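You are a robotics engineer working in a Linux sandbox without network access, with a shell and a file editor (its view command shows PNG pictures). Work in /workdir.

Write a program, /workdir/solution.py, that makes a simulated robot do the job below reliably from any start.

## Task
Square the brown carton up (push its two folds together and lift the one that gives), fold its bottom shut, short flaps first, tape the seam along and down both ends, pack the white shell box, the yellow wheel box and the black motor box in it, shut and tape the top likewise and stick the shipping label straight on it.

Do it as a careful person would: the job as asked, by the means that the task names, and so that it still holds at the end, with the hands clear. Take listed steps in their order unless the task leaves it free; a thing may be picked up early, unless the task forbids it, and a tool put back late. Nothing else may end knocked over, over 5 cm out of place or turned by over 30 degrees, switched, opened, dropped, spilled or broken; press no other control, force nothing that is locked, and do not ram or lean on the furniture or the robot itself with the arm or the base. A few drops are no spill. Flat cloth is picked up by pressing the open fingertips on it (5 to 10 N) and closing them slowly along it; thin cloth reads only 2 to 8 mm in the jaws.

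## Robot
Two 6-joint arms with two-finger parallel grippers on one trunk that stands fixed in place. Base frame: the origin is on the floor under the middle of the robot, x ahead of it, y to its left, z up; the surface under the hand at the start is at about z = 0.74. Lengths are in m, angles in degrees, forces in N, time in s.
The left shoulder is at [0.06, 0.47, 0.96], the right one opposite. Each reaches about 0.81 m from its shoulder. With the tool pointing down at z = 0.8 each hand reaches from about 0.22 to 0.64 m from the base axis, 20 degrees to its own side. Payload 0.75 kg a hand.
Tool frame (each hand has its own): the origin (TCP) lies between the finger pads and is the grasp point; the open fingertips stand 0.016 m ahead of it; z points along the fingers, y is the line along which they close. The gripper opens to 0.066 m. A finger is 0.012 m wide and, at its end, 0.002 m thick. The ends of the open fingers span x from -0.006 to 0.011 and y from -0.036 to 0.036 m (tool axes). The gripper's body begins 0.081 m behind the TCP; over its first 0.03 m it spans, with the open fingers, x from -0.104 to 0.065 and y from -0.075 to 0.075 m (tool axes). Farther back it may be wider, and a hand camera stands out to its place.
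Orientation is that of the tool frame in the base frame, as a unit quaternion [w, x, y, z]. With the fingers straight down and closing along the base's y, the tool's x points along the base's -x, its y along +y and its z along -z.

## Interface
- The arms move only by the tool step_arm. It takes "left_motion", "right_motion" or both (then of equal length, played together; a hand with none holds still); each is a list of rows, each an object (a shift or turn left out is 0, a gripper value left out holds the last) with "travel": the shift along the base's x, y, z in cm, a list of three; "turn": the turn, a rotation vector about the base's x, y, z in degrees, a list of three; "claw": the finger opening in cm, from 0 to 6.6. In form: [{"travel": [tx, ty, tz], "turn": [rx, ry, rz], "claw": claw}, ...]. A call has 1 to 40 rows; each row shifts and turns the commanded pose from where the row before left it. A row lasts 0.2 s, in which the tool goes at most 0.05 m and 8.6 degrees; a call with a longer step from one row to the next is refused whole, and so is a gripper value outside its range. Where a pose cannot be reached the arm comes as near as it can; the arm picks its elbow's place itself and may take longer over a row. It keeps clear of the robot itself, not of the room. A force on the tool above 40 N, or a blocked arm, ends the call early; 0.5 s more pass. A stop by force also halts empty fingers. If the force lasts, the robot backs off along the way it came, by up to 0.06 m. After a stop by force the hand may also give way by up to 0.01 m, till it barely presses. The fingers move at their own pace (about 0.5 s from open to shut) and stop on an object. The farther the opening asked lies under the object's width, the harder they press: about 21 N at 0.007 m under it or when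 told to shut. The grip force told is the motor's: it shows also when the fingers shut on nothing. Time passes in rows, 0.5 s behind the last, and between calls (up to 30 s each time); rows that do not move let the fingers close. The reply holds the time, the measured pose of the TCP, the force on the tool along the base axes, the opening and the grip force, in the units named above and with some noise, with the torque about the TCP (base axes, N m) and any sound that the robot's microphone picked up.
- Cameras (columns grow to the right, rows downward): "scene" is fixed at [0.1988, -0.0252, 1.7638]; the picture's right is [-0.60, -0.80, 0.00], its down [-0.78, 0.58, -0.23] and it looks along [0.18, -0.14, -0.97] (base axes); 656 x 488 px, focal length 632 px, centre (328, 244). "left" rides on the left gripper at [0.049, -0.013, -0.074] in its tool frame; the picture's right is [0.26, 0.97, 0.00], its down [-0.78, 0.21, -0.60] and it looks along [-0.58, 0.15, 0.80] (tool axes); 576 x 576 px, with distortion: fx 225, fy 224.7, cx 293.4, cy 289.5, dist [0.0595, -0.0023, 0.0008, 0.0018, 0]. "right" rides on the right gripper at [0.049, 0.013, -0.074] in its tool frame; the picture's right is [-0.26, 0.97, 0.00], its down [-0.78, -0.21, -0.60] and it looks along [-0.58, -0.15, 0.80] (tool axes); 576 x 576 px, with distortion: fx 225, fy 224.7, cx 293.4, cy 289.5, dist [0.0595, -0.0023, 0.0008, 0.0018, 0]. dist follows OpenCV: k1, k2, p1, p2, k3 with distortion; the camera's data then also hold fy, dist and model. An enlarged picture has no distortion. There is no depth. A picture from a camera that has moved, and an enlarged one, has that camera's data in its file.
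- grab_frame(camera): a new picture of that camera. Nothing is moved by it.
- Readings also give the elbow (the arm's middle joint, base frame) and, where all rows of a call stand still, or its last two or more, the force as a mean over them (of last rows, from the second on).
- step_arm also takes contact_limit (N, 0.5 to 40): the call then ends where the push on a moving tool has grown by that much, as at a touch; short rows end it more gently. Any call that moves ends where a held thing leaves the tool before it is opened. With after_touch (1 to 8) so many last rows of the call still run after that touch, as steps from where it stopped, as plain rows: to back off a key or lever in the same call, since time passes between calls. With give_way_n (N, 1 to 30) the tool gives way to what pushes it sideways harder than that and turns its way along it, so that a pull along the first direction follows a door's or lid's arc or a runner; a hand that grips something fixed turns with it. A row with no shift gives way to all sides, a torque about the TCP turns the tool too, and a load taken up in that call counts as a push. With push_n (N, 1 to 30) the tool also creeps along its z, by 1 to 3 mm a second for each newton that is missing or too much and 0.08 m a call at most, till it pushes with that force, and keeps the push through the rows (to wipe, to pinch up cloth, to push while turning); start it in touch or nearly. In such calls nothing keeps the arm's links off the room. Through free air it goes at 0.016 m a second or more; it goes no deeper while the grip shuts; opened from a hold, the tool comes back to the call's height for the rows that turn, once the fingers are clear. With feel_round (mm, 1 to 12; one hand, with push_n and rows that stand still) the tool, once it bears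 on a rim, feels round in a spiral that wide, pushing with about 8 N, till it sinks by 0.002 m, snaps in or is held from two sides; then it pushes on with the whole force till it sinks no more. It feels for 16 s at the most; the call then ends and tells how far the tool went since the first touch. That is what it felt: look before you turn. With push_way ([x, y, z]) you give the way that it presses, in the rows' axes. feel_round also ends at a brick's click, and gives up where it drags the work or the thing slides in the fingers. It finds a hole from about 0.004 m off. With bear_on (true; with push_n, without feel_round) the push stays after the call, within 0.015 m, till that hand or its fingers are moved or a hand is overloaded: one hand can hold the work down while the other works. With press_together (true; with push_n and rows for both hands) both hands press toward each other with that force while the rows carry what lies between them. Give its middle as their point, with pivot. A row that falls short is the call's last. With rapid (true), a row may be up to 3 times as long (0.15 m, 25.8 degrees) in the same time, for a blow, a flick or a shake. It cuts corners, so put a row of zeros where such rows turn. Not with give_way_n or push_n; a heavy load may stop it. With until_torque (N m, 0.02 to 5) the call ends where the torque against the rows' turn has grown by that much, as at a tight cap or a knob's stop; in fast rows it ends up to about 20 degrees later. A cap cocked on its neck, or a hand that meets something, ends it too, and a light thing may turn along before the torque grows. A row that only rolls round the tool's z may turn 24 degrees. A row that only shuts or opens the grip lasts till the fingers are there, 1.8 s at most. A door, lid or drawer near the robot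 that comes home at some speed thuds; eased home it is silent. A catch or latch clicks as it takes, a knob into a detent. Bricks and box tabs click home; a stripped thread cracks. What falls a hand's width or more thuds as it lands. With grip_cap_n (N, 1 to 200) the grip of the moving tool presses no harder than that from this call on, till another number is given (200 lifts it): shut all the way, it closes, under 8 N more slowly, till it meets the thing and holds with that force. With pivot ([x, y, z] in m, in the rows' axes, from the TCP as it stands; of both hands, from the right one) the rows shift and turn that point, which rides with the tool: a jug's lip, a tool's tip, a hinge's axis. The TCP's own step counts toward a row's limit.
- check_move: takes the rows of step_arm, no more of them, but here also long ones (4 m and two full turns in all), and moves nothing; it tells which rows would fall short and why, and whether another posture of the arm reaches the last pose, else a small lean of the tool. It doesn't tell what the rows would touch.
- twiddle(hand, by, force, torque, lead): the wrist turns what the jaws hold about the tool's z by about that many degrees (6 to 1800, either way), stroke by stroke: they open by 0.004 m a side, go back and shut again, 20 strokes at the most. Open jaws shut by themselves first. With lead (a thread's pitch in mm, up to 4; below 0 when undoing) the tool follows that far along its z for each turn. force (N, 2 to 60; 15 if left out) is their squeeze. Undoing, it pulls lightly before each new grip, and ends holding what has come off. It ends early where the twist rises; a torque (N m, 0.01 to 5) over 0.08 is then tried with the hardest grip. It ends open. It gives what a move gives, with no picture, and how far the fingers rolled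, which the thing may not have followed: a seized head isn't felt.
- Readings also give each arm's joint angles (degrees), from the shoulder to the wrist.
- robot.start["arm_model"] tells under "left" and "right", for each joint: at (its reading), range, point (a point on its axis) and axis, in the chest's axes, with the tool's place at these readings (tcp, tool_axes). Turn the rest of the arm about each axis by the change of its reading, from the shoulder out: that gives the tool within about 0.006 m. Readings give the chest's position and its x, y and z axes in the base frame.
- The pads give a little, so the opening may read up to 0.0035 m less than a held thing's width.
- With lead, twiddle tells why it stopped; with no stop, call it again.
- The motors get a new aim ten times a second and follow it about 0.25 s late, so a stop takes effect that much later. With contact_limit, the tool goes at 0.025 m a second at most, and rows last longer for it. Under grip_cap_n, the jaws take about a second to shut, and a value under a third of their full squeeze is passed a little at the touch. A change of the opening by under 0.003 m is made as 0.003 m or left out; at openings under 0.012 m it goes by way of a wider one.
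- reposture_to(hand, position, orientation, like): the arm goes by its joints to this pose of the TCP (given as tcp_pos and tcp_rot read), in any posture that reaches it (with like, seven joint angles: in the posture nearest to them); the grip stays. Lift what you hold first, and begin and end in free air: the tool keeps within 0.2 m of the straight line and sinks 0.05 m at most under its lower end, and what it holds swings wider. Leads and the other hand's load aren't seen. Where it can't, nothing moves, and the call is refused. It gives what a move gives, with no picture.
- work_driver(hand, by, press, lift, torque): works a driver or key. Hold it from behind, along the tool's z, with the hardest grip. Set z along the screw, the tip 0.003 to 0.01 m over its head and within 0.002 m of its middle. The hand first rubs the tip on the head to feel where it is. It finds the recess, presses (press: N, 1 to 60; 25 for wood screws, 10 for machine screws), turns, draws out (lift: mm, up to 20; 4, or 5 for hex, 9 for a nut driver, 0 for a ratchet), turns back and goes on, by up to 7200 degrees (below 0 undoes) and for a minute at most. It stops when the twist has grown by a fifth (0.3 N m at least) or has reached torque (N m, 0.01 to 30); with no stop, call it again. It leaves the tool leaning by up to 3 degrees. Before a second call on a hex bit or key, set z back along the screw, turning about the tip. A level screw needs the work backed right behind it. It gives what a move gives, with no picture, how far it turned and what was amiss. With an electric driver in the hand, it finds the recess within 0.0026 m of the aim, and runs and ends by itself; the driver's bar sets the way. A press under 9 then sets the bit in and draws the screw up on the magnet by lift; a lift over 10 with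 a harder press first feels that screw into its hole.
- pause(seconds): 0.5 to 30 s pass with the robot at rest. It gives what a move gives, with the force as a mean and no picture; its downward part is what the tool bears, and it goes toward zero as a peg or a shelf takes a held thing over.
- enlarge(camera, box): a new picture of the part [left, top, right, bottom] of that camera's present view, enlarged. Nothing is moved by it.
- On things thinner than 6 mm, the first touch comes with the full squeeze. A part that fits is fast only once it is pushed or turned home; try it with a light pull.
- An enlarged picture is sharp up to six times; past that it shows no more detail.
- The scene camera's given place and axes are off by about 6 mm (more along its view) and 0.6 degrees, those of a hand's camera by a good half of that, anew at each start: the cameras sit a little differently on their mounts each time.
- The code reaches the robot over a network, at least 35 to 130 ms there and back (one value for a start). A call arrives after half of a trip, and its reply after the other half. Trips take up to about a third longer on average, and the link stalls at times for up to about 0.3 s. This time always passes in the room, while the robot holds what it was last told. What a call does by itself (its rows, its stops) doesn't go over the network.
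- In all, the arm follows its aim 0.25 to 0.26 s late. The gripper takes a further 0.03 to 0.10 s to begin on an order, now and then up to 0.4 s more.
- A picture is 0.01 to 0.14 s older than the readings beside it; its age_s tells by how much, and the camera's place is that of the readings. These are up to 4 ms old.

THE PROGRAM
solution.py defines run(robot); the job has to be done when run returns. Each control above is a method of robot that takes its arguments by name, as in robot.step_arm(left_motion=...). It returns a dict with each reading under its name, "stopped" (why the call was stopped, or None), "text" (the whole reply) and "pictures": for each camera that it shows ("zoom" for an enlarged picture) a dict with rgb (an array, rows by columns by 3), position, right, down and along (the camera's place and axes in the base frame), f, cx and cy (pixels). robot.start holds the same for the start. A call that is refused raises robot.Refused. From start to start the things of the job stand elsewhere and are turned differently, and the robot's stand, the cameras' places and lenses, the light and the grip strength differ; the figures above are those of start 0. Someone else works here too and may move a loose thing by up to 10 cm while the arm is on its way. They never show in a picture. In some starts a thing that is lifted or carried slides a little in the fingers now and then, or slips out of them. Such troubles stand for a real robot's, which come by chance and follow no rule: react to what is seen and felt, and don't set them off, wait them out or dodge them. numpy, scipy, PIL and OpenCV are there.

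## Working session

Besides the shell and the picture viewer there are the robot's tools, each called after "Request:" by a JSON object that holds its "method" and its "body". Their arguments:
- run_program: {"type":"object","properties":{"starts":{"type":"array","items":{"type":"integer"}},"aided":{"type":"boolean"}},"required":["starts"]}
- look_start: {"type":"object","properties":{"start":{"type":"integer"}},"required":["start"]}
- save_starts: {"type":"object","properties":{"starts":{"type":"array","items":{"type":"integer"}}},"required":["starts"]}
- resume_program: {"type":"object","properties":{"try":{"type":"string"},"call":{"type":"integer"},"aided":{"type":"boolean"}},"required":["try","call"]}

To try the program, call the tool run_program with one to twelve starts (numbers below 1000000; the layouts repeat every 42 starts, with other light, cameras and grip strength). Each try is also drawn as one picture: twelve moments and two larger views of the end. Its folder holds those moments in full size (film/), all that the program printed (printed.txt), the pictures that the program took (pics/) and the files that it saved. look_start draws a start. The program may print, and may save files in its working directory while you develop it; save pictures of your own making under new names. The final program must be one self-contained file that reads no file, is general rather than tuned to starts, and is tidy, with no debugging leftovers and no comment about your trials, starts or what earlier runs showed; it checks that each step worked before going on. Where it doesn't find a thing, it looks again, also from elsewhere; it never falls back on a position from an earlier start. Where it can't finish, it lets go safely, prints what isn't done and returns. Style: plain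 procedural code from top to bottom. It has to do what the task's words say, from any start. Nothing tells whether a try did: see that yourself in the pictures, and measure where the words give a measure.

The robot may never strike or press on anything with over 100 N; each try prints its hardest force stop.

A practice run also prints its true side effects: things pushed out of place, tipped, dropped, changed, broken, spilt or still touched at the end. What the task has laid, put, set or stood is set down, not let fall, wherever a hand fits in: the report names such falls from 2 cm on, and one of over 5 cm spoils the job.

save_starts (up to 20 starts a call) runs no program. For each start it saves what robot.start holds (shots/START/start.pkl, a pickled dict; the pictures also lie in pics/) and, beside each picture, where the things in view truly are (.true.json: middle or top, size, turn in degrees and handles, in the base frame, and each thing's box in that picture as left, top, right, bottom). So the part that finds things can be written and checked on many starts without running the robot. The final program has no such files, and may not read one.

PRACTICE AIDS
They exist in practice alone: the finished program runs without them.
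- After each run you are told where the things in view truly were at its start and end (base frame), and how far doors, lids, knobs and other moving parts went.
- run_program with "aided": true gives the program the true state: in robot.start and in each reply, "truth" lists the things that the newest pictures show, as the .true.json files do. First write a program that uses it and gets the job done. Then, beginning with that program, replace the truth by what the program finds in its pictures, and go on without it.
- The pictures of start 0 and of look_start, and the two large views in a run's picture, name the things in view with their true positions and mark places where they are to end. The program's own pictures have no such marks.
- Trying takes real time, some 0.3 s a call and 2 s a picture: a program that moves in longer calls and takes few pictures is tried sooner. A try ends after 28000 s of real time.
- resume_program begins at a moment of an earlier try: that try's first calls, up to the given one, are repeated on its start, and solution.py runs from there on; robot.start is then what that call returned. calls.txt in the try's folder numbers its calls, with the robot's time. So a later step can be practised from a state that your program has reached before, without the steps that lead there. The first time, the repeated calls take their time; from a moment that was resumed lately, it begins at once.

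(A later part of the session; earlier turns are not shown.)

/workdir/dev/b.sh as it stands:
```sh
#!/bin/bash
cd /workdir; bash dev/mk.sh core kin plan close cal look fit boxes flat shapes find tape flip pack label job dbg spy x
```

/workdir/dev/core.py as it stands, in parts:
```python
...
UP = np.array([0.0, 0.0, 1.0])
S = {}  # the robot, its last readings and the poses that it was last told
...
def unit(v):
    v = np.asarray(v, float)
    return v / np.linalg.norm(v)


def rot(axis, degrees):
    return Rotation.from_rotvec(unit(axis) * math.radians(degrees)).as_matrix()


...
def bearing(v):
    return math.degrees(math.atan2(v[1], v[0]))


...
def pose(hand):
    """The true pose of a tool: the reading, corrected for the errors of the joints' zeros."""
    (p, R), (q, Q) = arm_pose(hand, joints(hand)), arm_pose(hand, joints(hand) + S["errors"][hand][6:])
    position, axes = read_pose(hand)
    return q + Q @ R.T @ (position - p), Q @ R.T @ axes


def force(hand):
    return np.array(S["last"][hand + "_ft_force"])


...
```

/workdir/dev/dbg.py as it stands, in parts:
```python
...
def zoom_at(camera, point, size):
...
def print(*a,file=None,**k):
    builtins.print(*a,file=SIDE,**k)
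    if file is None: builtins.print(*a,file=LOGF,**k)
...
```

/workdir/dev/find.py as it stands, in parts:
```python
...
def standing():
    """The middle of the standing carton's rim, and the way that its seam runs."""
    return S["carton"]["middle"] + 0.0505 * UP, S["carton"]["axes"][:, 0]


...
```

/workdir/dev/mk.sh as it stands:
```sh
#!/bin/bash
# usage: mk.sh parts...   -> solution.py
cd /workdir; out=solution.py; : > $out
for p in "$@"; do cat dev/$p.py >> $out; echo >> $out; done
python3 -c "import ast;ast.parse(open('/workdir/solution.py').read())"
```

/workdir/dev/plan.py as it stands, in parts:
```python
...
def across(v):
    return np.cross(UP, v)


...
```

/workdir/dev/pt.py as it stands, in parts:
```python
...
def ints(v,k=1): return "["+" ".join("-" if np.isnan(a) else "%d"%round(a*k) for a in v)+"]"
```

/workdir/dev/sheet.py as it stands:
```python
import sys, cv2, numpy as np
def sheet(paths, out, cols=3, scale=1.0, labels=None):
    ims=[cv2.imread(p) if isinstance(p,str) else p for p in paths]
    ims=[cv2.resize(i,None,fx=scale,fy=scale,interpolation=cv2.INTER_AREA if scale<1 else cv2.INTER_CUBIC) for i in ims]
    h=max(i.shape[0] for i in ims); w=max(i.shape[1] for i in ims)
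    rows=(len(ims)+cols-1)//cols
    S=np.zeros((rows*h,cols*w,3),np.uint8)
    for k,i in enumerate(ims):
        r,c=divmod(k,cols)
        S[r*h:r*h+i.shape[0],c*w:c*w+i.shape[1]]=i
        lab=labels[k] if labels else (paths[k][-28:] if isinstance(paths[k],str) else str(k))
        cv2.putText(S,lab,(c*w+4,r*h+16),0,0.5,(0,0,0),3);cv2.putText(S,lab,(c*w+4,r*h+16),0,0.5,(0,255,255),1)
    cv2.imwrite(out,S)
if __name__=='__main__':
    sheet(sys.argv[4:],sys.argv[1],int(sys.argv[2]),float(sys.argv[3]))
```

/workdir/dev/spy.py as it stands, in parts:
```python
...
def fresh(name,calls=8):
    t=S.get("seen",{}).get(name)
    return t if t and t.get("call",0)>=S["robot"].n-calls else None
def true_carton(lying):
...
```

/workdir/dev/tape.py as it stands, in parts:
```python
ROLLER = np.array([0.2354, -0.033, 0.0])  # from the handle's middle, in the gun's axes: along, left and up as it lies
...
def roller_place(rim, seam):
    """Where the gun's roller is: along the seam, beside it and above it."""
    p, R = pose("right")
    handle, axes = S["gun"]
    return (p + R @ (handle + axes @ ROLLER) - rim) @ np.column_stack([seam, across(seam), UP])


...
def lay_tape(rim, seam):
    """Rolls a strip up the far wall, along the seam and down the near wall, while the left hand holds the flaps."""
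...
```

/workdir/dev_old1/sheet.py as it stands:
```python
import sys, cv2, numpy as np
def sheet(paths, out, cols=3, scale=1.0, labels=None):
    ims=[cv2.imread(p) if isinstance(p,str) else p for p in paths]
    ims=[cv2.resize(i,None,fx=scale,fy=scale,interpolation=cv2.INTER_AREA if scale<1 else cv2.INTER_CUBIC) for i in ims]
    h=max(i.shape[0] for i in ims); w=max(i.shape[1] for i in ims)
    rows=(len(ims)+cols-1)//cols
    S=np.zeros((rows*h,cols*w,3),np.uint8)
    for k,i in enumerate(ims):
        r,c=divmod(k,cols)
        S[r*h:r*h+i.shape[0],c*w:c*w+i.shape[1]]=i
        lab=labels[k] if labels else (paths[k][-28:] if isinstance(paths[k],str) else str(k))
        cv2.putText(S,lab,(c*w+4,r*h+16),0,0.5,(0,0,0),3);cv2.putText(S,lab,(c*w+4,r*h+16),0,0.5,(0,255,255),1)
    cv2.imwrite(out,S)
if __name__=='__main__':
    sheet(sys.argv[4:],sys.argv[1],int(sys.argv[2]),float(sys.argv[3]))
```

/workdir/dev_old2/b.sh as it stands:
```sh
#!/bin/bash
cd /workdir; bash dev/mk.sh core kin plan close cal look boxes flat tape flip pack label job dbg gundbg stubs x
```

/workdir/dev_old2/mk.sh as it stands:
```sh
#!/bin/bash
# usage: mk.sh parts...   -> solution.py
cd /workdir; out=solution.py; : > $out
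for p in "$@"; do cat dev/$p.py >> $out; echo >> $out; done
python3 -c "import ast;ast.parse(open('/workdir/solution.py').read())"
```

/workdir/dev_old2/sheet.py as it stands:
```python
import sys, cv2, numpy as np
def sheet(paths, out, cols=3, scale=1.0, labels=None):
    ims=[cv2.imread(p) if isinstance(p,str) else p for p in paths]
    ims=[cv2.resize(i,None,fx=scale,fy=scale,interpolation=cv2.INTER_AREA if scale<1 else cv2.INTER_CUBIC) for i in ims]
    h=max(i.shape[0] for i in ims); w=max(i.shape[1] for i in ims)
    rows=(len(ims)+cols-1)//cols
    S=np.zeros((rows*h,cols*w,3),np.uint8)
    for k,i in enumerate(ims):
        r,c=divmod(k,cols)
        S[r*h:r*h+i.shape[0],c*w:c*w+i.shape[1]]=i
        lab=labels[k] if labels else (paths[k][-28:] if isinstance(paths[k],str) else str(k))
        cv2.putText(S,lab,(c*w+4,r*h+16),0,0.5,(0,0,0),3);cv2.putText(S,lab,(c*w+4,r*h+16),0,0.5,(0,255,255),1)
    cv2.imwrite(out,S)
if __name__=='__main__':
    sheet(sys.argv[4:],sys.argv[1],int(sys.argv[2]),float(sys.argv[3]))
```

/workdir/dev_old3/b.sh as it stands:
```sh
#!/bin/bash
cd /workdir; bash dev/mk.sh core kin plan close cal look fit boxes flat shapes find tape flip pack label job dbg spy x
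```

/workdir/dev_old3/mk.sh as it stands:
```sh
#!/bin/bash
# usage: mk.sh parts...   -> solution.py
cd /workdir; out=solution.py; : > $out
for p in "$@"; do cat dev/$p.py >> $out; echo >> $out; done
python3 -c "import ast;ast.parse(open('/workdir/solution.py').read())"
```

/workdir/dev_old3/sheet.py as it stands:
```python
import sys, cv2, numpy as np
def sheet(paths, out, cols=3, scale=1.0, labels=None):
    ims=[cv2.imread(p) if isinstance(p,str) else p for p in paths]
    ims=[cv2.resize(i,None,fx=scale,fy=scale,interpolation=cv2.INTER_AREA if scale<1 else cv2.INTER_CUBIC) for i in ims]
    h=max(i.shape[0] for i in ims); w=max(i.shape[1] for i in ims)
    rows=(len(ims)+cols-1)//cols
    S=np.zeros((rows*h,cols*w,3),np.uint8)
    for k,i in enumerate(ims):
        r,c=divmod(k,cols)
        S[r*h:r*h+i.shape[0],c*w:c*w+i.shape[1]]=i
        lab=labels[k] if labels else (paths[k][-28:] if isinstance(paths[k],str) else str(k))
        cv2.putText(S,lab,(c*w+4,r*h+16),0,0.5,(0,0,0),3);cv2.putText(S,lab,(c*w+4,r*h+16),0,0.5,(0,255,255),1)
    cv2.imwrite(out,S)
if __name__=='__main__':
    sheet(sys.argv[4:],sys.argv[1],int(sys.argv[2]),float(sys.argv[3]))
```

View /workdir/dev/out/a.png

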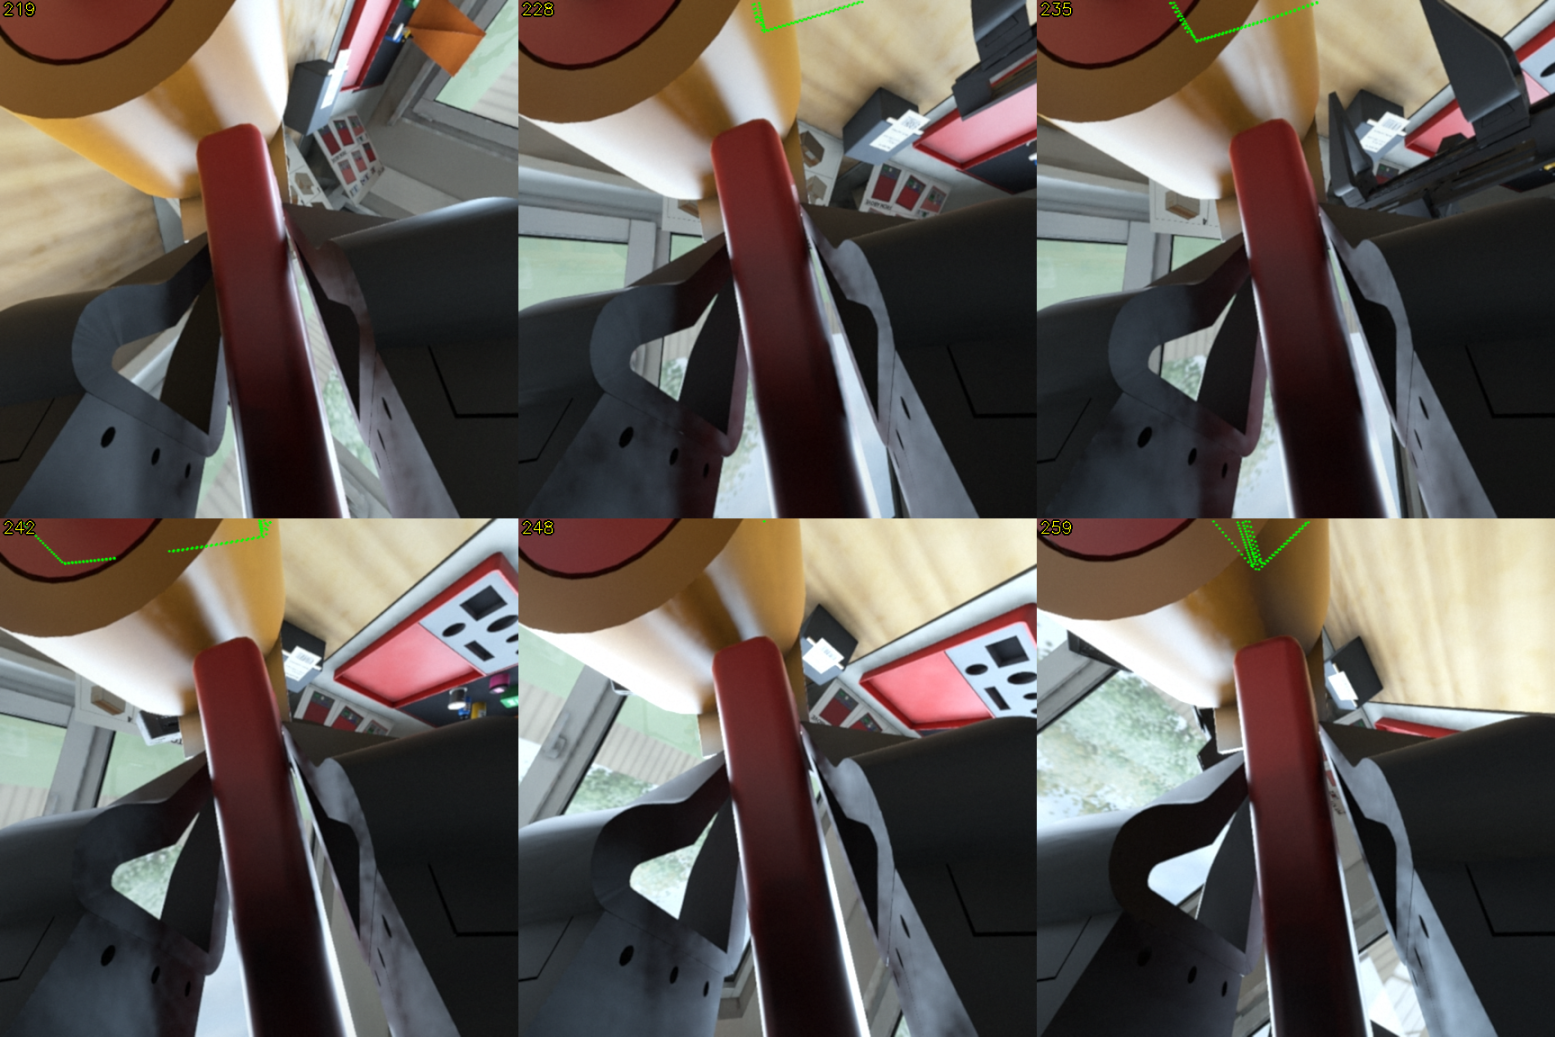

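```bash
cd /workdir && cat > dev/x.py <<'E'
RESUME=213; TAIL=70
_gl=gl
def gl(tag):
    rim,X=S["frame"]; zoom_at("scene",rim+roller_place(rim,X)[0]*X,0.36); p,R=pose("right"); t=fresh("red tape gun",1); tc=true_carton(False) or S["true_carton"]; out=""
    if t:
        c=np.array(t["centre"]); hh=np.array(t["handles"][0]); d=unit(c-hh); w=unit(np.cross(d,-R[:,1])); u=rot(w,-10.7)@d
        out="true "+ints((hh+np.column_stack([u,np.cross(w,u),w])@ROLLER-tc["middle"]-0.0505*UP)@tc["axes"],1e3)+" carton "+ints((tc["middle"]+0.0505*UP-rim)@tc["axes"],1e3)+" %.1f th%.0f"%(bearing(tc["axes"][:,0])-bearing(X),tc["shear"])
    h,G=S["gun"]; L=np.column_stack([X,across(X),UP])
    print("%-8s"%tag,S["robot"].n,"est",ints(roller_place(rim,X),1e3),"F",ints(force("right")@L),out)
    if S["robot"].n<225: print(t)
def body():
    S["step"]="tape"
    rim,seam=S["frame"]=standing()
    lay_tape(rim,seam)
E
bash dev/b.sh
```

```text
(no output)
```

Request:
{"method": "resume_program", "body": {"try": "101_start29", "call": 213, "aided": true}}

```text
start 29: the program ran to its end; ended at 469 s after 80 calls; force stops 0; side effects: parcel gun is still touched; sold shell is still touched; sold wheels is still touched; sold motor is still touched; picture: runs/112_start29/film.png
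truly, at the start (base frame, m): brown carton middle [0.477, -0.157, 0.742], turned -87.0 degrees; white shell box middle [0.557, 0.024, 0.774], turned 0.0 degrees; brown carton inside top [0.433, -0.159, 0.818], turned -87.0 degrees; yellow wheel box middle [0.453, 0.149, 0.755], turned 3.0 degrees; black motor box middle [0.334, 0.099, 0.758], turned -61.0 degrees; shipping label middle [0.576, 0.149, 0.815], turned -87.0 degrees; brown carton front bottom flap middle [0.389, -0.161, 0.742], turned to 0.0 degrees (shut 90.0, open 0.0); brown carton back bottom flap middle [0.395, -0.311, 0.751], turned to 0.0 degrees (shut 90.0, open 0.0); brown carton left bottom flap middle [0.391, -0.126, 0.748], turned to 0.0 degrees (shut 90.0, open 0.0); brown carton back wall middle [0.484, -0.307, 0.751], turned to 178.0 degrees (shut 90.0, open 0.0); brown carton left wall middle [0.476, -0.122, 0.748], turned to 2.0 degrees (shut 90.0, open 0.0); brown carton front top flap middle [0.566, -0.153, 0.742], turned to 0.0 degrees (shut 90.0, open 0.0); brown carton back top flap middle [0.573, -0.303, 0.751], turned to 0.0 degrees (shut 90.0, open 0.0); brown carton left top flap middle [0.561, -0.118, 0.748], turned to 0.0 degrees (shut 90.0, open 0.0); label feeder middle [0.614, 0.151, 0.777], turned -87.0 degrees; red tape gun middle [0.489, -0.549, 0.769], turned 7.0 degrees
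truly, at the end (base frame, m): brown carton middle [0.417, -0.115, 0.866], turned 129.0 degrees; brown carton inside top [0.357, -0.163, 0.911], turned 129.0 degrees; black motor box middle [0.006, -0.062, 0.851], turned -90.0 degrees; shipping label middle [0.576, 0.149, 0.815], turned -87.0 degrees; red tape gun middle [0.231, -0.198, 1.171], turned 67.0 degrees; brown carton front bottom flap middle [0.387, -0.139, 0.917], turned to 90.2 degrees (shut 90.0, open 0.0); brown carton left bottom flap middle [0.403, -0.221, 0.913], turned to 89.9 degrees (shut 90.0, open 0.0); brown carton right bottom flap middle [0.311, -0.106, 0.913], turned to 89.9 degrees (shut 90.0, open 0.0); brown carton back bottom flap middle [0.327, -0.188, 0.917], turned to 90.0 degrees (shut 90.0, open 0.0); brown carton left wall middle [0.427, -0.251, 0.866], turned to 90.0 degrees (shut 90.0, open 0.0); brown carton right wall middle [0.287, -0.076, 0.866], turned to 90.0 degrees (shut 90.0, open 0.0); brown carton back wall middle [0.297, -0.211, 0.866], turned to 90.0 degrees (shut 90.0, open 0.0); brown carton front top flap middle [0.417, -0.115, 0.778], turned to 0.4 degrees (shut 90.0, open 0.0); brown carton left top flap middle [0.427, -0.251, 0.782], turned to -0.0 degrees (shut 90.0, open 0.0); brown carton right top flap middle [0.287, -0.076, 0.782], turned to 0.1 degrees (shut 90.0, open 0.0); brown carton back top flap middle [0.298, -0.211, 0.778], turned to 1.3 degrees (shut 90.0, open 0.0)
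truly, parts that move: brown carton front bottom flap turns from 90 (shut) to 0 (open) degrees: 0 at the start, 0 to 90.3 on the way, 90.2 at the end; brown carton back bottom flap turns from 90 (shut) to 0 (open) degrees: 0 at the start, -7 to 90.3 on the way, 90 at the end; brown carton left bottom flap turns from 90 (shut) to 0 (open) degrees: 0 at the start, 0 to 99.7 on the way, 89.9 at the end; brown carton back wall turns from 90 (shut) to 0 (open) degrees: 178 at the start, 89.5 to 178 on the way, 90 at the end; brown carton left wall turns from 90 (shut) to 0 (open) degrees: 2 at the start, 2 to 90.5 on the way, 90 at the end; brown carton front top flap turns from 90 (shut) to 0 (open) degrees: 0 at the start, -1.4 to 5.5 on the way, 0.4 at the end; brown carton back top flap turns from 90 (shut) to 0 (open) degrees: 0 at the start, -3.7 to 3.5 on the way, 1.3 at the end; brown carton left top flap turns from 90 (shut) to 0 (open) degrees: 0 at the start, 0 to 0 on the way, -0 at the end
les': [[0.545, -0.401, 1.07]], 'call': 224}
123,8    226 est [108 2 24] F [-1 0 -8] true [113 2 16] carton [0 1 1] 0.3 th90
108,20   228 est [100 3 32] F [6 6 -3] true [106 3 25] carton [0 1 1] 0.3 th90
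98,20    230 est [93 3 28] F [5 6 -1] true [100 5 23] carton [0 1 1] 0.3 th90
92,17    232 est [92 0 20] F [4 7 0] true [96 2 19] carton [0 1 1] 0.3 th90
88,14    234 est [95 -3 15] F [2 6 3] true [94 2 15] carton [0 1 1] 0.3 th90
  !! call 235 heard: snap, rip
84,14    236 est [87 -7 13] F [1 7 4] true [85 -6 13] carton [0 1 1] 0.3 th90
  !! call 238 heard: rip
65,14    239 est [68 -4 11] F [1 -6 -5] true [58 0 14] carton [0 1 1] 0.3 th90
  !! call 241 heard: rip
45,14    242 est [51 0 11] F [2 -5 -2] true [39 5 14] carton [0 1 1] 0.3 th90
  !! call 245 heard: rip
10,14    246 est [13 1 11] F [2 -5 -2] true [4 5 13] carton [0 3 2] 0.3 th90
  !! call 248 heard: rip
-30,14   249 est [-26 -1 11] F [3 -5 -1] true [-34 2 13] carton [0 3 1] 0.2 th90
  !! call 251 heard: rip
-70,14   252 est [-67 0 12] F [5 -4 -2] true [-73 3 12] carton [-1 2 2] 0.2 th90
  !! call 254 heard: rip, rip
-97,14   255 est [-104 -1 10] F [6 -6 -2] true [-105 4 6] carton [-10 -3 7] 0.1 th90
-114,13  259 est [-122 3 10] F [7 -5 -8] true [-133 4 8] carton [0 3 1] 0.2 th90
-121,8   262 est [-124 4 11] F [9 -6 -8] true [-135 6 9] carton [0 3 1] 0.2 th90
-125,1   265 est [-129 2 5] F [1 1 -2] true [-137 4 3] carton [0 3 1] 0.2 th90
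-127,-6  268 est [-131 1 -2] F [-2 2 -1] true [-138 2 -2] carton [0 3 1] 0.2 th90
-129,-12 271 est [-134 0 -8] F [-2 1 -1] true [-141 3 -9] carton [0 3 1] 0.2 th90
-127,-11 273 est [-126 3 4] F [10 -7 -6] true [-133 4 0] carton [0 3 1] 0.2 th90
-127,-11 275 est [-125 2 -6] F [-2 2 -1] true [-131 2 -10] carton [0 3 1] 0.2 th90
-127,-11 277 est [-124 1 -14] F [-4 3 -4] true [-131 2 -18] carton [0 3 1] 0.2 th90
-125,-11 279 est [-119 2 -14] F [-10 7 -4] true [-125 1 -17] carton [0 3 1] 0.2 th90
-125,-14 281 est [-113 -1 -13] F [-9 4 -2] true [-126 -8 -26] carton [0 3 1] 0.2 th90
-125,-30 283 est [-113 3 -21] F [-2 1 -2] true [-126 -5 -33] carton [0 3 1] 0.2 th90
-125,-52 285 est [-112 3 -43] F [-4 1 -3] true [-127 -3 -57] carton [0 3 1] 0.2 th90
## MARK down call 285 t=457.4
-180,-30 288 est [-178 5 -22] F [-8 6 -1] true [-189 4 -21] carton [0 3 1] 0.2 th90
  !! call 289 heard: snap
-180,70  290 est [-174 2 82] F [8 -7 -10] true [-184 1 84] carton [0 3 1] 0.2 th90
-100,100 292 est [-97 -117 110] F [-4 3 1] true [-107 -118 114] carton [0 3 1] 0.2 th90
## END call 293
```

```bash
cd /workdir && ls runs/112_start29/pics | grep zoom.png | tr '\n' ' '; cd runs/112_start29/pics; python3 /workdir/dev/sheet.py /workdir/dev/out/a.png 4 0.6 $(ls *zoom.png | sed -n '1p;3p;5p;7p;8p;11p;14p;15p;17p;19p;24p;26p')
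```

```text
256_zoom.png 258_zoom.png 260_zoom.png 262_zoom.png 264_zoom.png 266_zoom.png 268_zoom.png 270_zoom.png 273_zoom.png 276_zoom.png 280_zoom.png 283_zoom.png 286_zoom.png 290_zoom.png 294_zoom.png 297_zoom.png 300_zoom.png 303_zoom.png 306_zoom.png 308_zoom.png 310_zoom.png 312_zoom.png 314_zoom.png 316_zoom.png 318_zoom.png 320_zoom.png 323_zoom.png 326_zoom.png 328_zoom.png 
```

View /workdir/dev/out/a.png

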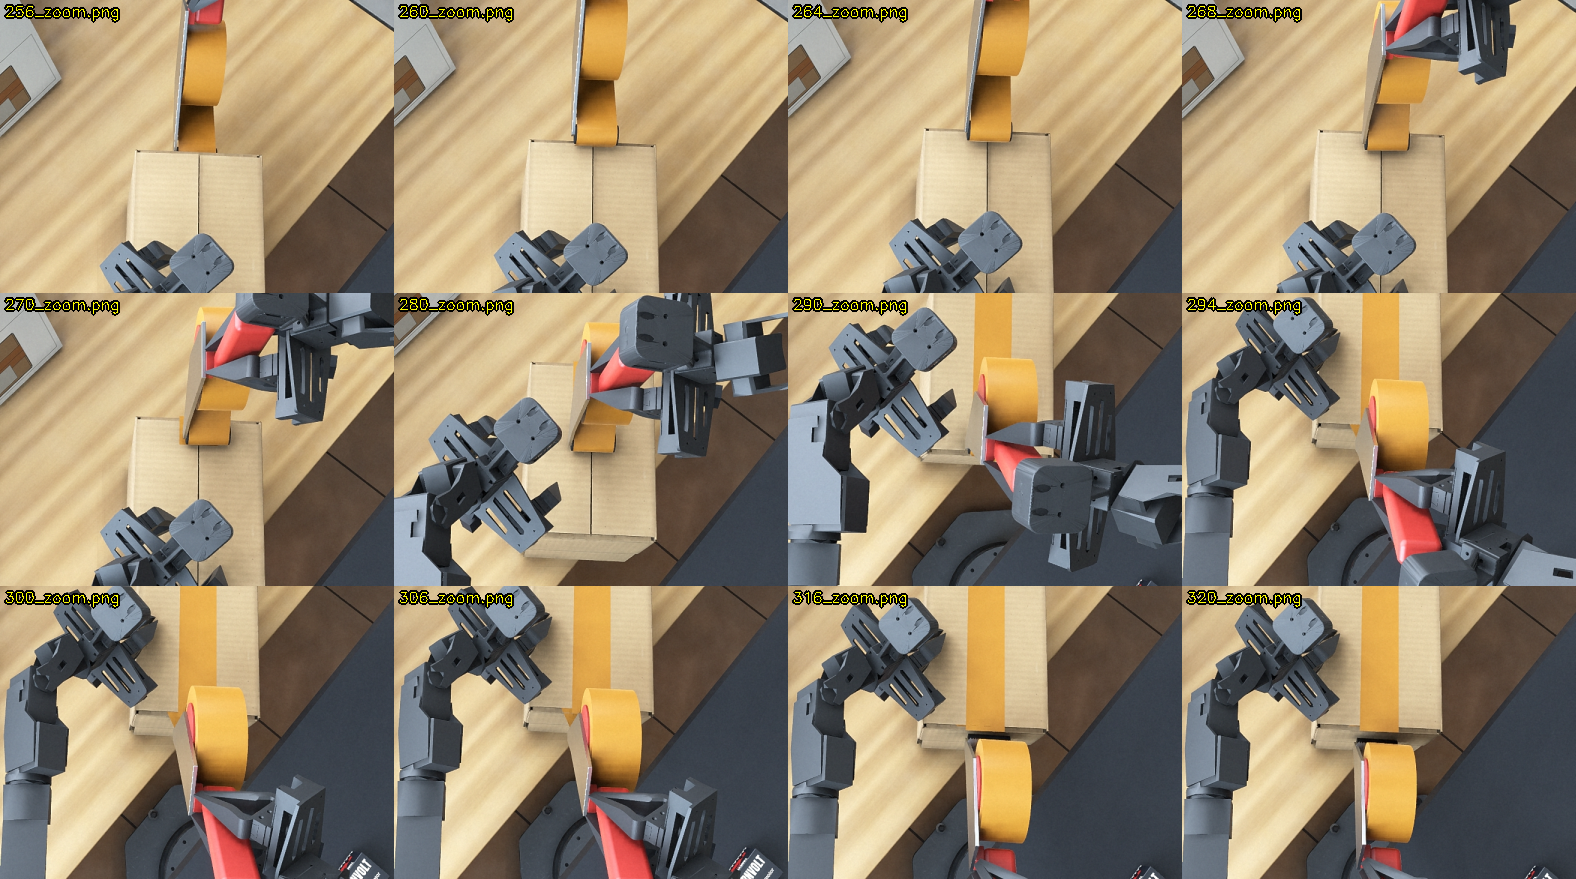

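```bash
cd /workdir && wc -l dev/*.py solution.py && cat dev/tape.py
```

```text
    89 dev/boxes.py
   142 dev/cal.py
    22 dev/calt.py
    96 dev/close.py
   317 dev/core.py
   187 dev/dbg.py
    16 dev/drv.py
    71 dev/dry.py
   139 dev/find.py
   143 dev/fit.py
   153 dev/flat.py
    31 dev/flip.py
    56 dev/geo.py
    21 dev/gundbg.py
    23 dev/ident.py
     9 dev/ik.py
   174 dev/job.py
    58 dev/kin.py
    43 dev/label.py
    21 dev/logs.py
    38 dev/look.py
    16 dev/looks.py
    54 dev/pack.py
    95 dev/plan.py
    12 dev/pt.py
    11 dev/rd.py
    68 dev/shapes.py
    15 dev/sheet.py
    99 dev/spy.py
    81 dev/stubs.py
     4 dev/t.py
   143 dev/tape.py
    30 dev/tools.py
    14 dev/x.py
    19 dev/x_close.py
    41 dev/x_tape.py
  2102 solution.py
  4653 total


ROLLER = np.array([0.2354, -0.033, 0.0])  # from the handle's middle, in the gun's axes: along, left and up as it lies
GUN_WEIGHT = 4.5 * UP, np.array([0.115, 0.015, 0.0])


def gun_hold(handle, along):
    """Where the right hand grips the lying gun, turned a little where its wrist would be at its end."""
    p = level(handle + 0.048 * along, TABLE + 0.023)
    toward = max(bearing(along), bearing(p - SHOULDER["right"]) + 11.5)
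    return p, slant(toward + 180, 0)


def gun_arc(p, R, angles):
    """Poses in which the handle is raised while the head stays on the table."""
    return [(p + 0.195 * (sin(angle) * UP + (1 - cos(angle)) * R[:, 0]), R) for angle in angles]


def gun_turning(p, R):
    return level(p + 0.06 * R[:, 0], 1.08)


def take_gun(handle, along):
    """Lifts the gun with a light grip, so that it swings down in the jaws till its butt bears on the hand."""
    p, R = gun_hold(handle, along)
    reach("right", p + 0.05 * UP, R)
    go("right", p, speed=0.08)
    if abs(grip("right", 0.0, grip_cap_n=12) - 0.0235) > 0.005:
        grip("right", 0.05, grip_cap_n=200)
        shift("right", 0.1 * UP)
        return False
    way = gun_arc(p, R, (15, 30, 42, 50, 60))
    follow({"right": way + [lifted(way[-1], 0.04 * UP)]}, speed=0.08)
    if grip("right", 0.0, grip_cap_n=200) < 0.018:
        return False
    go("right", gun_turning(p, R))
    swing({"right": (gun_turning(p, R), rot(UP, 180) @ R)})
    S["gun"] = np.array([-0.012, 0, -0.03]), rot([0, 1, 0], -46) @ rot([1, 0, 0], 180)
    return see_gun()


def return_gun(handle, along):
    p, R = gun_hold(handle, along)
    way = gun_arc(p + 0.002 * UP, R, (60, 50, 42, 30, 15, 0))
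    untrim("right")
    swing({"right": (gun_turning(p, R), rot(UP, 180) @ R)})
    swing({"right": (gun_turning(p, R), R)})
    follow({"right": [lifted(way[0], 0.04 * UP), way[0], way[1]]}, speed=0.1)
    grip("right", 0.0, grip_cap_n=12)
    follow({"right": way[2:]}, speed=0.06)
    grip("right", 0.045, grip_cap_n=200)
    shift("right", 0.1 * UP)


def roller_place(rim, seam):
    """Where the gun's roller is: along the seam, beside it and above it."""
    p, R = pose("right")
    handle, axes = S["gun"]
    return (p + R @ (handle + axes @ ROLLER) - rim) @ np.column_stack([seam, across(seam), UP])


def rolling(rim, seam, x, height, pitch, push=(0, 0), aside=0.0):
    """The pose to aim at, so that the roller stands at a place and pushes along the seam and upward."""
    handle, axes = S["gun"]
    side, roller = across(seam), handle + axes @ ROLLER
    head = -sin(pitch) * seam - cos(pitch) * UP
    R = np.column_stack([head, np.cross(head, side), -side]) @ axes.T
    return exerting("right", rim + x * seam + aside * side + height * UP - R @ roller, R,
                    (GUN_WEIGHT[0], handle + axes @ GUN_WEIGHT[1]), (push[0] * seam + push[1] * UP, roller))


def lay_tape(rim, seam):
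    """Rolls a strip up the far wall, along the seam and down the near wall, while the left hand holds the flaps."""
    side = across(seam)

    def roll(*stages):
        stopped = follow({"right": [rolling(rim, seam, *stage) for stage in stages]}, speed=0.06)
        gl("%.0f,%.0f" % (1000 * stages[-1][0], 1000 * stages[-1][1]))
        return stopped

    def flattest(x, height, *pitches):
        return next((pitch for pitch in pitches if ease("right", *rolling(rim, seam, x, height, pitch)) > 0.5), pitches[-1])

    def steer():
        see_gun()
        S["trim"]["right"] = S["trim"]["right"] - 0.7 * side * roller_place(rim, seam)[1]

    swing({"right": rolling(rim, seam, 0.17, 0.0, 20, aside=-0.05)})
    see_gun()
    untrim("right")
    far, near = flattest(0.14, -0.02, 42, 38, 34, 30), flattest(-0.135, -0.02, -62, -58, -54, -50)
    go("right", *rolling(rim, seam, 0.142, -0.05, far))
    steer()
    roll((0.128, -0.05, far), (0.125, -0.05, far, (-3, 0)), (0.125, -0.05, far, (-6, 0)))
    roll((0.125, -0.006, far, (-6, 0)))
    wall = roller_place(rim, seam)[0]
    for height in (0.008, 0.015, 0.022, 0.029):
        roll((0.123, height, far, (-6, 0)))
        if roller_place(rim, seam)[0] < wall - 0.008:
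            break
    roll((0.108, 0.02, far - 5, (-3, 0)))
    roll((0.098, 0.02, 25, (-2, -1)))
    roll((0.092, 0.017, 10, (-1, -3)))
    roll((0.088, 0.014, 0, (0, -7)))
    roll((0.084, 0.014, -10, (0, -12)))
    for x in (0.065, 0.045):
        steer()
        roll((x, 0.014, -10, (0, -12)))
    untrim("left")
    follow({"left": [lifted(S["aim"]["left"], 0.025 * UP), lifted(S["aim"]["left"], 0.04 * UP + 0.07 * side + 0.02 * seam)]})
    for x, pitch in ((0.01, -12), (-0.03, -12), (-0.07, -12), (-0.097, -25)):
        steer()
        roll((x, 0.014, pitch, (0, -12)))
    R = slant(bearing(seam) - 50, 58)
    tip = rim + 0.015 * seam + 0.054 * side + 0.002 * UP
    follow({"left": [(*pushing("left", tip + 0.03 * UP + 0.04 * side, R, 0 * UP), 0.004),
                     pushing("left", tip + 0.02 * UP, R, 0 * UP), pushing("left", tip, R, 0 * UP), pushing("left", tip, R, -13 * UP)]})
    steer()
    roll((-0.106, 0.014, -32, (0, -8)), (-0.114, 0.013, -35, (0, -7)))
    for x, height in ((-0.121, 0.008), (-0.125, 0.001), (-0.127, -0.006), (-0.129, -0.012)):
        steer()
        if roller_place(rim, seam)[2] < -0.003:
            break
        roll((x, height, -40, (0, -4)))
    for stage in ((-0.127, -0.011, near), (-0.125, -0.011, near, (2, 0))):
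        roll(stage)
        for _ in range(2):
            _, aside, height = roller_place(rim, seam)
            if abs(height + 0.011) > 0.003:
                S["trim"]["right"] = S["trim"]["right"] - 0.8 * UP * (height + 0.011) - 0.7 * side * aside
                roll(stage)
    roll((-0.125, -0.012, near, (4, 0)), (-0.125, -0.014, near, (6, 0)))
    for height in (-0.03, -0.052):
        S["trim"]["right"] = S["trim"]["right"] - 0.7 * side * (roller_place(rim, seam)[1] - 0.003)
        roll((-0.125, height, near, (6, 0)))
    mark("down")
    see_gun()
    untrim("right")
    roll((-0.14, -0.055, near + 7), (-0.16, -0.05, -30), (-0.18, -0.03, -20))
    roll((-0.18, 0.07, -20))
    roll((-0.1, 0.1, 0, (0, 0), -0.12))
    untrim("left")
    follow({"left": [pushing("left", tip + 0.06 * UP + 0.03 * side, R, 0 * UP)]})
```

```bash
cd /workdir && cat dev/job.py && cat dev/x.py
```

```text
def get_bearings():
    pics = calibrate()
    rest(*HANDS)
    for hand in HANDS:
        reposture(hand, *REST[hand])
    pics += [sight(camera) for camera in ("scene", *HANDS)]
    S["things"] = {}
    for name in HEIGHTS:
        search(name, pics)
    flat = carton_from([0.39, -0.2, TABLE + BOARD, -85, 2, *OPEN], True, OPEN)
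    for turn in (0, 40, -40):
        if find_carton([flat], pics, (0.2, 0.24)):
            return
        pics += look_over(flat["middle"], turn)
    raise Trouble("the carton can't be found")


def move_box(name, goals, height, **options):
    for _ in range(3):
        plan = take_box(name, goals, **options)
        if plan and put_box(name, *plan, height):
            box = S["things"][name]
            S["things"][name] = solid(box["centre"], rot(UP, bearing(box["axes"][:, 0])), box["size"])
            return find(name, [sight(plan[0])])
        search(name)
    raise Trouble(f"the {name} box can't be moved")


def parking(name):
    size = BOX_SIZES[name]
    centre = [*PARKING[name], PLATFORM["centre"][2] + (PLATFORM["size"][2] + size[2]) / 2]
    return [solid(centre, rot(UP, yaw), size) for yaw in (90, -90)]


def clear_table():
    waiting = list(BOX_SIZES)
    while waiting:
        name = need(next((name for name in waiting if plan_move(name, parking(name))), None), "no box can be reached")
        move_box(name, parking(name), 0.96)
        waiting.remove(name)


def sheared(carton, shear):
    """The lying carton with its lowest wall where it is, and the next one at this angle."""
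    middle = carton["middle"] + 0.075 * (cos(shear) - cos(carton["shear"])) * carton["axes"][:, 0]
    return {**carton, "middle": level(middle, TABLE + BOARD + 0.075 * sin(shear)), "shear": shear}


def place_flat():
    goal, yaw = place_for_squaring()
    enough = min(0.7, suits_squaring(goal, yaw) - 0.25)
    print("   goal", goal, yaw, suits_squaring(goal, yaw))
    for _ in range(4):
        middle, along = S["carton"]["middle"], S["carton"]["axes"][:, 0]
        if np.linalg.norm(middle - goal) < 0.03 and suits_squaring(middle, bearing(along)) > enough:
            return
        rest("left")
        drag_flat(middle, along, goal, yaw)
        see_carton(expected(middle=level(goal, middle[2]), axes=rot(UP, yaw - bearing(along)) @ S["carton"]["axes"]))


def square():
    carton = see_carton()
    for _ in range(4):
        if carton["shear"] < 10:
            place_flat()
            mark("placed")
        carton = S["carton"]
        square_up(carton["middle"], carton["axes"][:, 0], carton["shear"])
        carton = see_carton(*[sheared(carton, shear) for shear in (90, 70, 45, 2)])
        if carton["shear"] > 80:
            return
    raise Trouble("the carton doesn't stay square")


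def stand(tall):
    carton = S["carton"]
    along, _, front = carton["axes"].T
    edge = carton["middle"] + 0.075 * cos(carton["shear"]) * along + (0.075 * sin(carton["shear"]) + 0.0018) * UP + 0.0505 * front
    edge += 0.076 * (cos(carton["flaps"][2]) * front - sin(carton["flaps"][2]) * UP)
    rest("left")
    need(stand_up(edge, -front, tall), "the carton slipped")
    see_carton(expected(middle=level(SPOT, TABLE + tall - 0.1265), axes=rot(UP, SEAM), lying=False, shear=86))


def shut():
    crease_short_flaps(*standing())
    see_carton(expected(flaps=np.array([57, 57, 0, 0]), shear=90))
    mark("creased")
    need(catch_short_flaps(*standing()) is None, "the flaps jammed")
    for hand, flaps in (("right", [88, 90, 55, 20]), ("left", [90, 90, 30, 90])):
        draw_out(hand, *standing())
        see_carton(expected(flaps=np.array(flaps)), hands=[hand])
        need(fold_long_flap(hand, *standing()) is None, "a long flap jammed")
    untrim("right")
    shift("right", 0.07 * UP - 0.04 * across(standing()[1]))
    need(min(see_carton(expected(flaps=SHUT), hands=["right"])["flaps"][2:]) > 75, "the flaps aren't down")


def gun_place():
    return S["things"]["gun"]["centre"], S["things"]["gun"]["axes"][:, 0]


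def tape():
    p, R = gun_hold(*gun_place())
    travel({"right": (p + 0.12 * UP, R, 0.05)}, 1.05)
    need(find("gun", [sight("right")]), "the gun can't be found")
    need(take_gun(*gun_place()), "the gun slipped")
    rim, seam = S["frame"] = standing()
    mark("gun")
    lay_tape(rim, seam)
    S["things"]["tape"] = solid(rim + 0.004 * UP, S["carton"]["axes"], (0.23, 0.04, 0.003))
    return_gun(*gun_place())
    find("gun", [sight("right")])
    see_carton()
    rim, seam = standing()
    travel({hand: viewpoint(hand, rim + 0.11 * out, bearing(out), 0.24, 48) for hand, out in zip(HANDS, (-seam, seam))}, rim[2] + 0.12)
    need(tape_seen([sight(hand) for hand in HANDS]) or 1, "the tape isn't there")


def turn_over():
    goal = np.array([0.395, -0.105, TABLE + 0.0785])
    lay_over(*standing(), goal)
    del S["things"]["tape"]
    see_carton(expected(middle=goal, axes=rot(UP, SEAM) @ rot([1, 0, 0], 90), flaps=OPEN, far=SHUT, lying=True))
    mark("laid")
    stand(0.177)


def pack():
    spread_flaps(*standing())
    see_carton(expected(flaps=np.array([0, 0, -45, -45])))
    for name in ("black", "yellow", "white"):
        rim, seam = standing()
        move_box(name, berths(name, rim, seam), 1.0, hands=["right"], obstacles=boards(rim, seam, -max(S["carton"]["flaps"][2:])))
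        see_carton()
    raise_flaps(*standing())
    see_carton(expected(flaps=OPEN))


def stick_label():
    need(find("feeder", look(S["things"]["feeder"]["centre"], 0.22, 30, 1.0, left=180)), "the label can't be found")
    label = S["things"]["feeder"]
    ahead = label["axes"][:, 0]
    rim, seam = standing()
    middle = rim + 0.044 * across(seam) + 0.0035 * UP
    travel({"left": (label["centre"] - 0.07 * ahead + 0.012 * UP - pitched(25, ahead) @ TIP, pitched(25, ahead), 0.03),
            "right": viewpoint("right", middle, -90, 0.24, 35)})
    take_label(label)
    lay_label(middle, seam, 0)
    S["things"]["label"] = solid(middle, S["carton"]["axes"], LABEL)
    need(find("label", look(middle, 0.22, 30, 0.95, left=110, right=-110)), "the label isn't on the carton")
    rest("left")
    press_label(level(S["things"]["label"]["centre"], middle[2]), seam)
    find("label", look(middle, 0.22, 30, 0.95, left=110, right=-110))


def body():
    steps = [get_bearings, clear_table, square, lambda: stand(0.253), shut, tape, turn_over, pack, shut, tape, stick_label]
    names = "bearings clear square stand shut tape turn pack shut2 tape2 label".split()
    try:
        for name, step in list(zip(names, steps))[names.index(globals().get("FIRST", "bearings")):]:
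            S["step"] = name
            step()
            mark(name)
            if name == globals().get("LAST"):
                return
        rest(*HANDS)
        sight("scene")
    except (Trouble, S["robot"].Refused) as why:
        print("TROUBLE in", S["step"], why)
        sight("scene")
RESUME=213; TAIL=70
_gl=gl
def gl(tag):
    rim,X=S["frame"]; zoom_at("scene",rim+roller_place(rim,X)[0]*X,0.36); p,R=pose("right"); t=fresh("red tape gun",1); tc=true_carton(False) or S["true_carton"]; out=""
    if t:
        c=np.array(t["centre"]); hh=np.array(t["handles"][0]); d=unit(c-hh); w=unit(np.cross(d,-R[:,1])); u=rot(w,-10.7)@d
        out="true "+ints((hh+np.column_stack([u,np.cross(w,u),w])@ROLLER-tc["middle"]-0.0505*UP)@tc["axes"],1e3)+" carton "+ints((tc["middle"]+0.0505*UP-rim)@tc["axes"],1e3)+" %.1f th%.0f"%(bearing(tc["axes"][:,0])-bearing(X),tc["shear"])
    h,G=S["gun"]; L=np.column_stack([X,across(X),UP])
    print("%-8s"%tag,S["robot"].n,"est",ints(roller_place(rim,X),1e3),"F",ints(force("right")@L),out)
    if S["robot"].n<225: print(t)
def body():
    S["step"]="tape"
    rim,seam=S["frame"]=standing()
    lay_tape(rim,seam)
```

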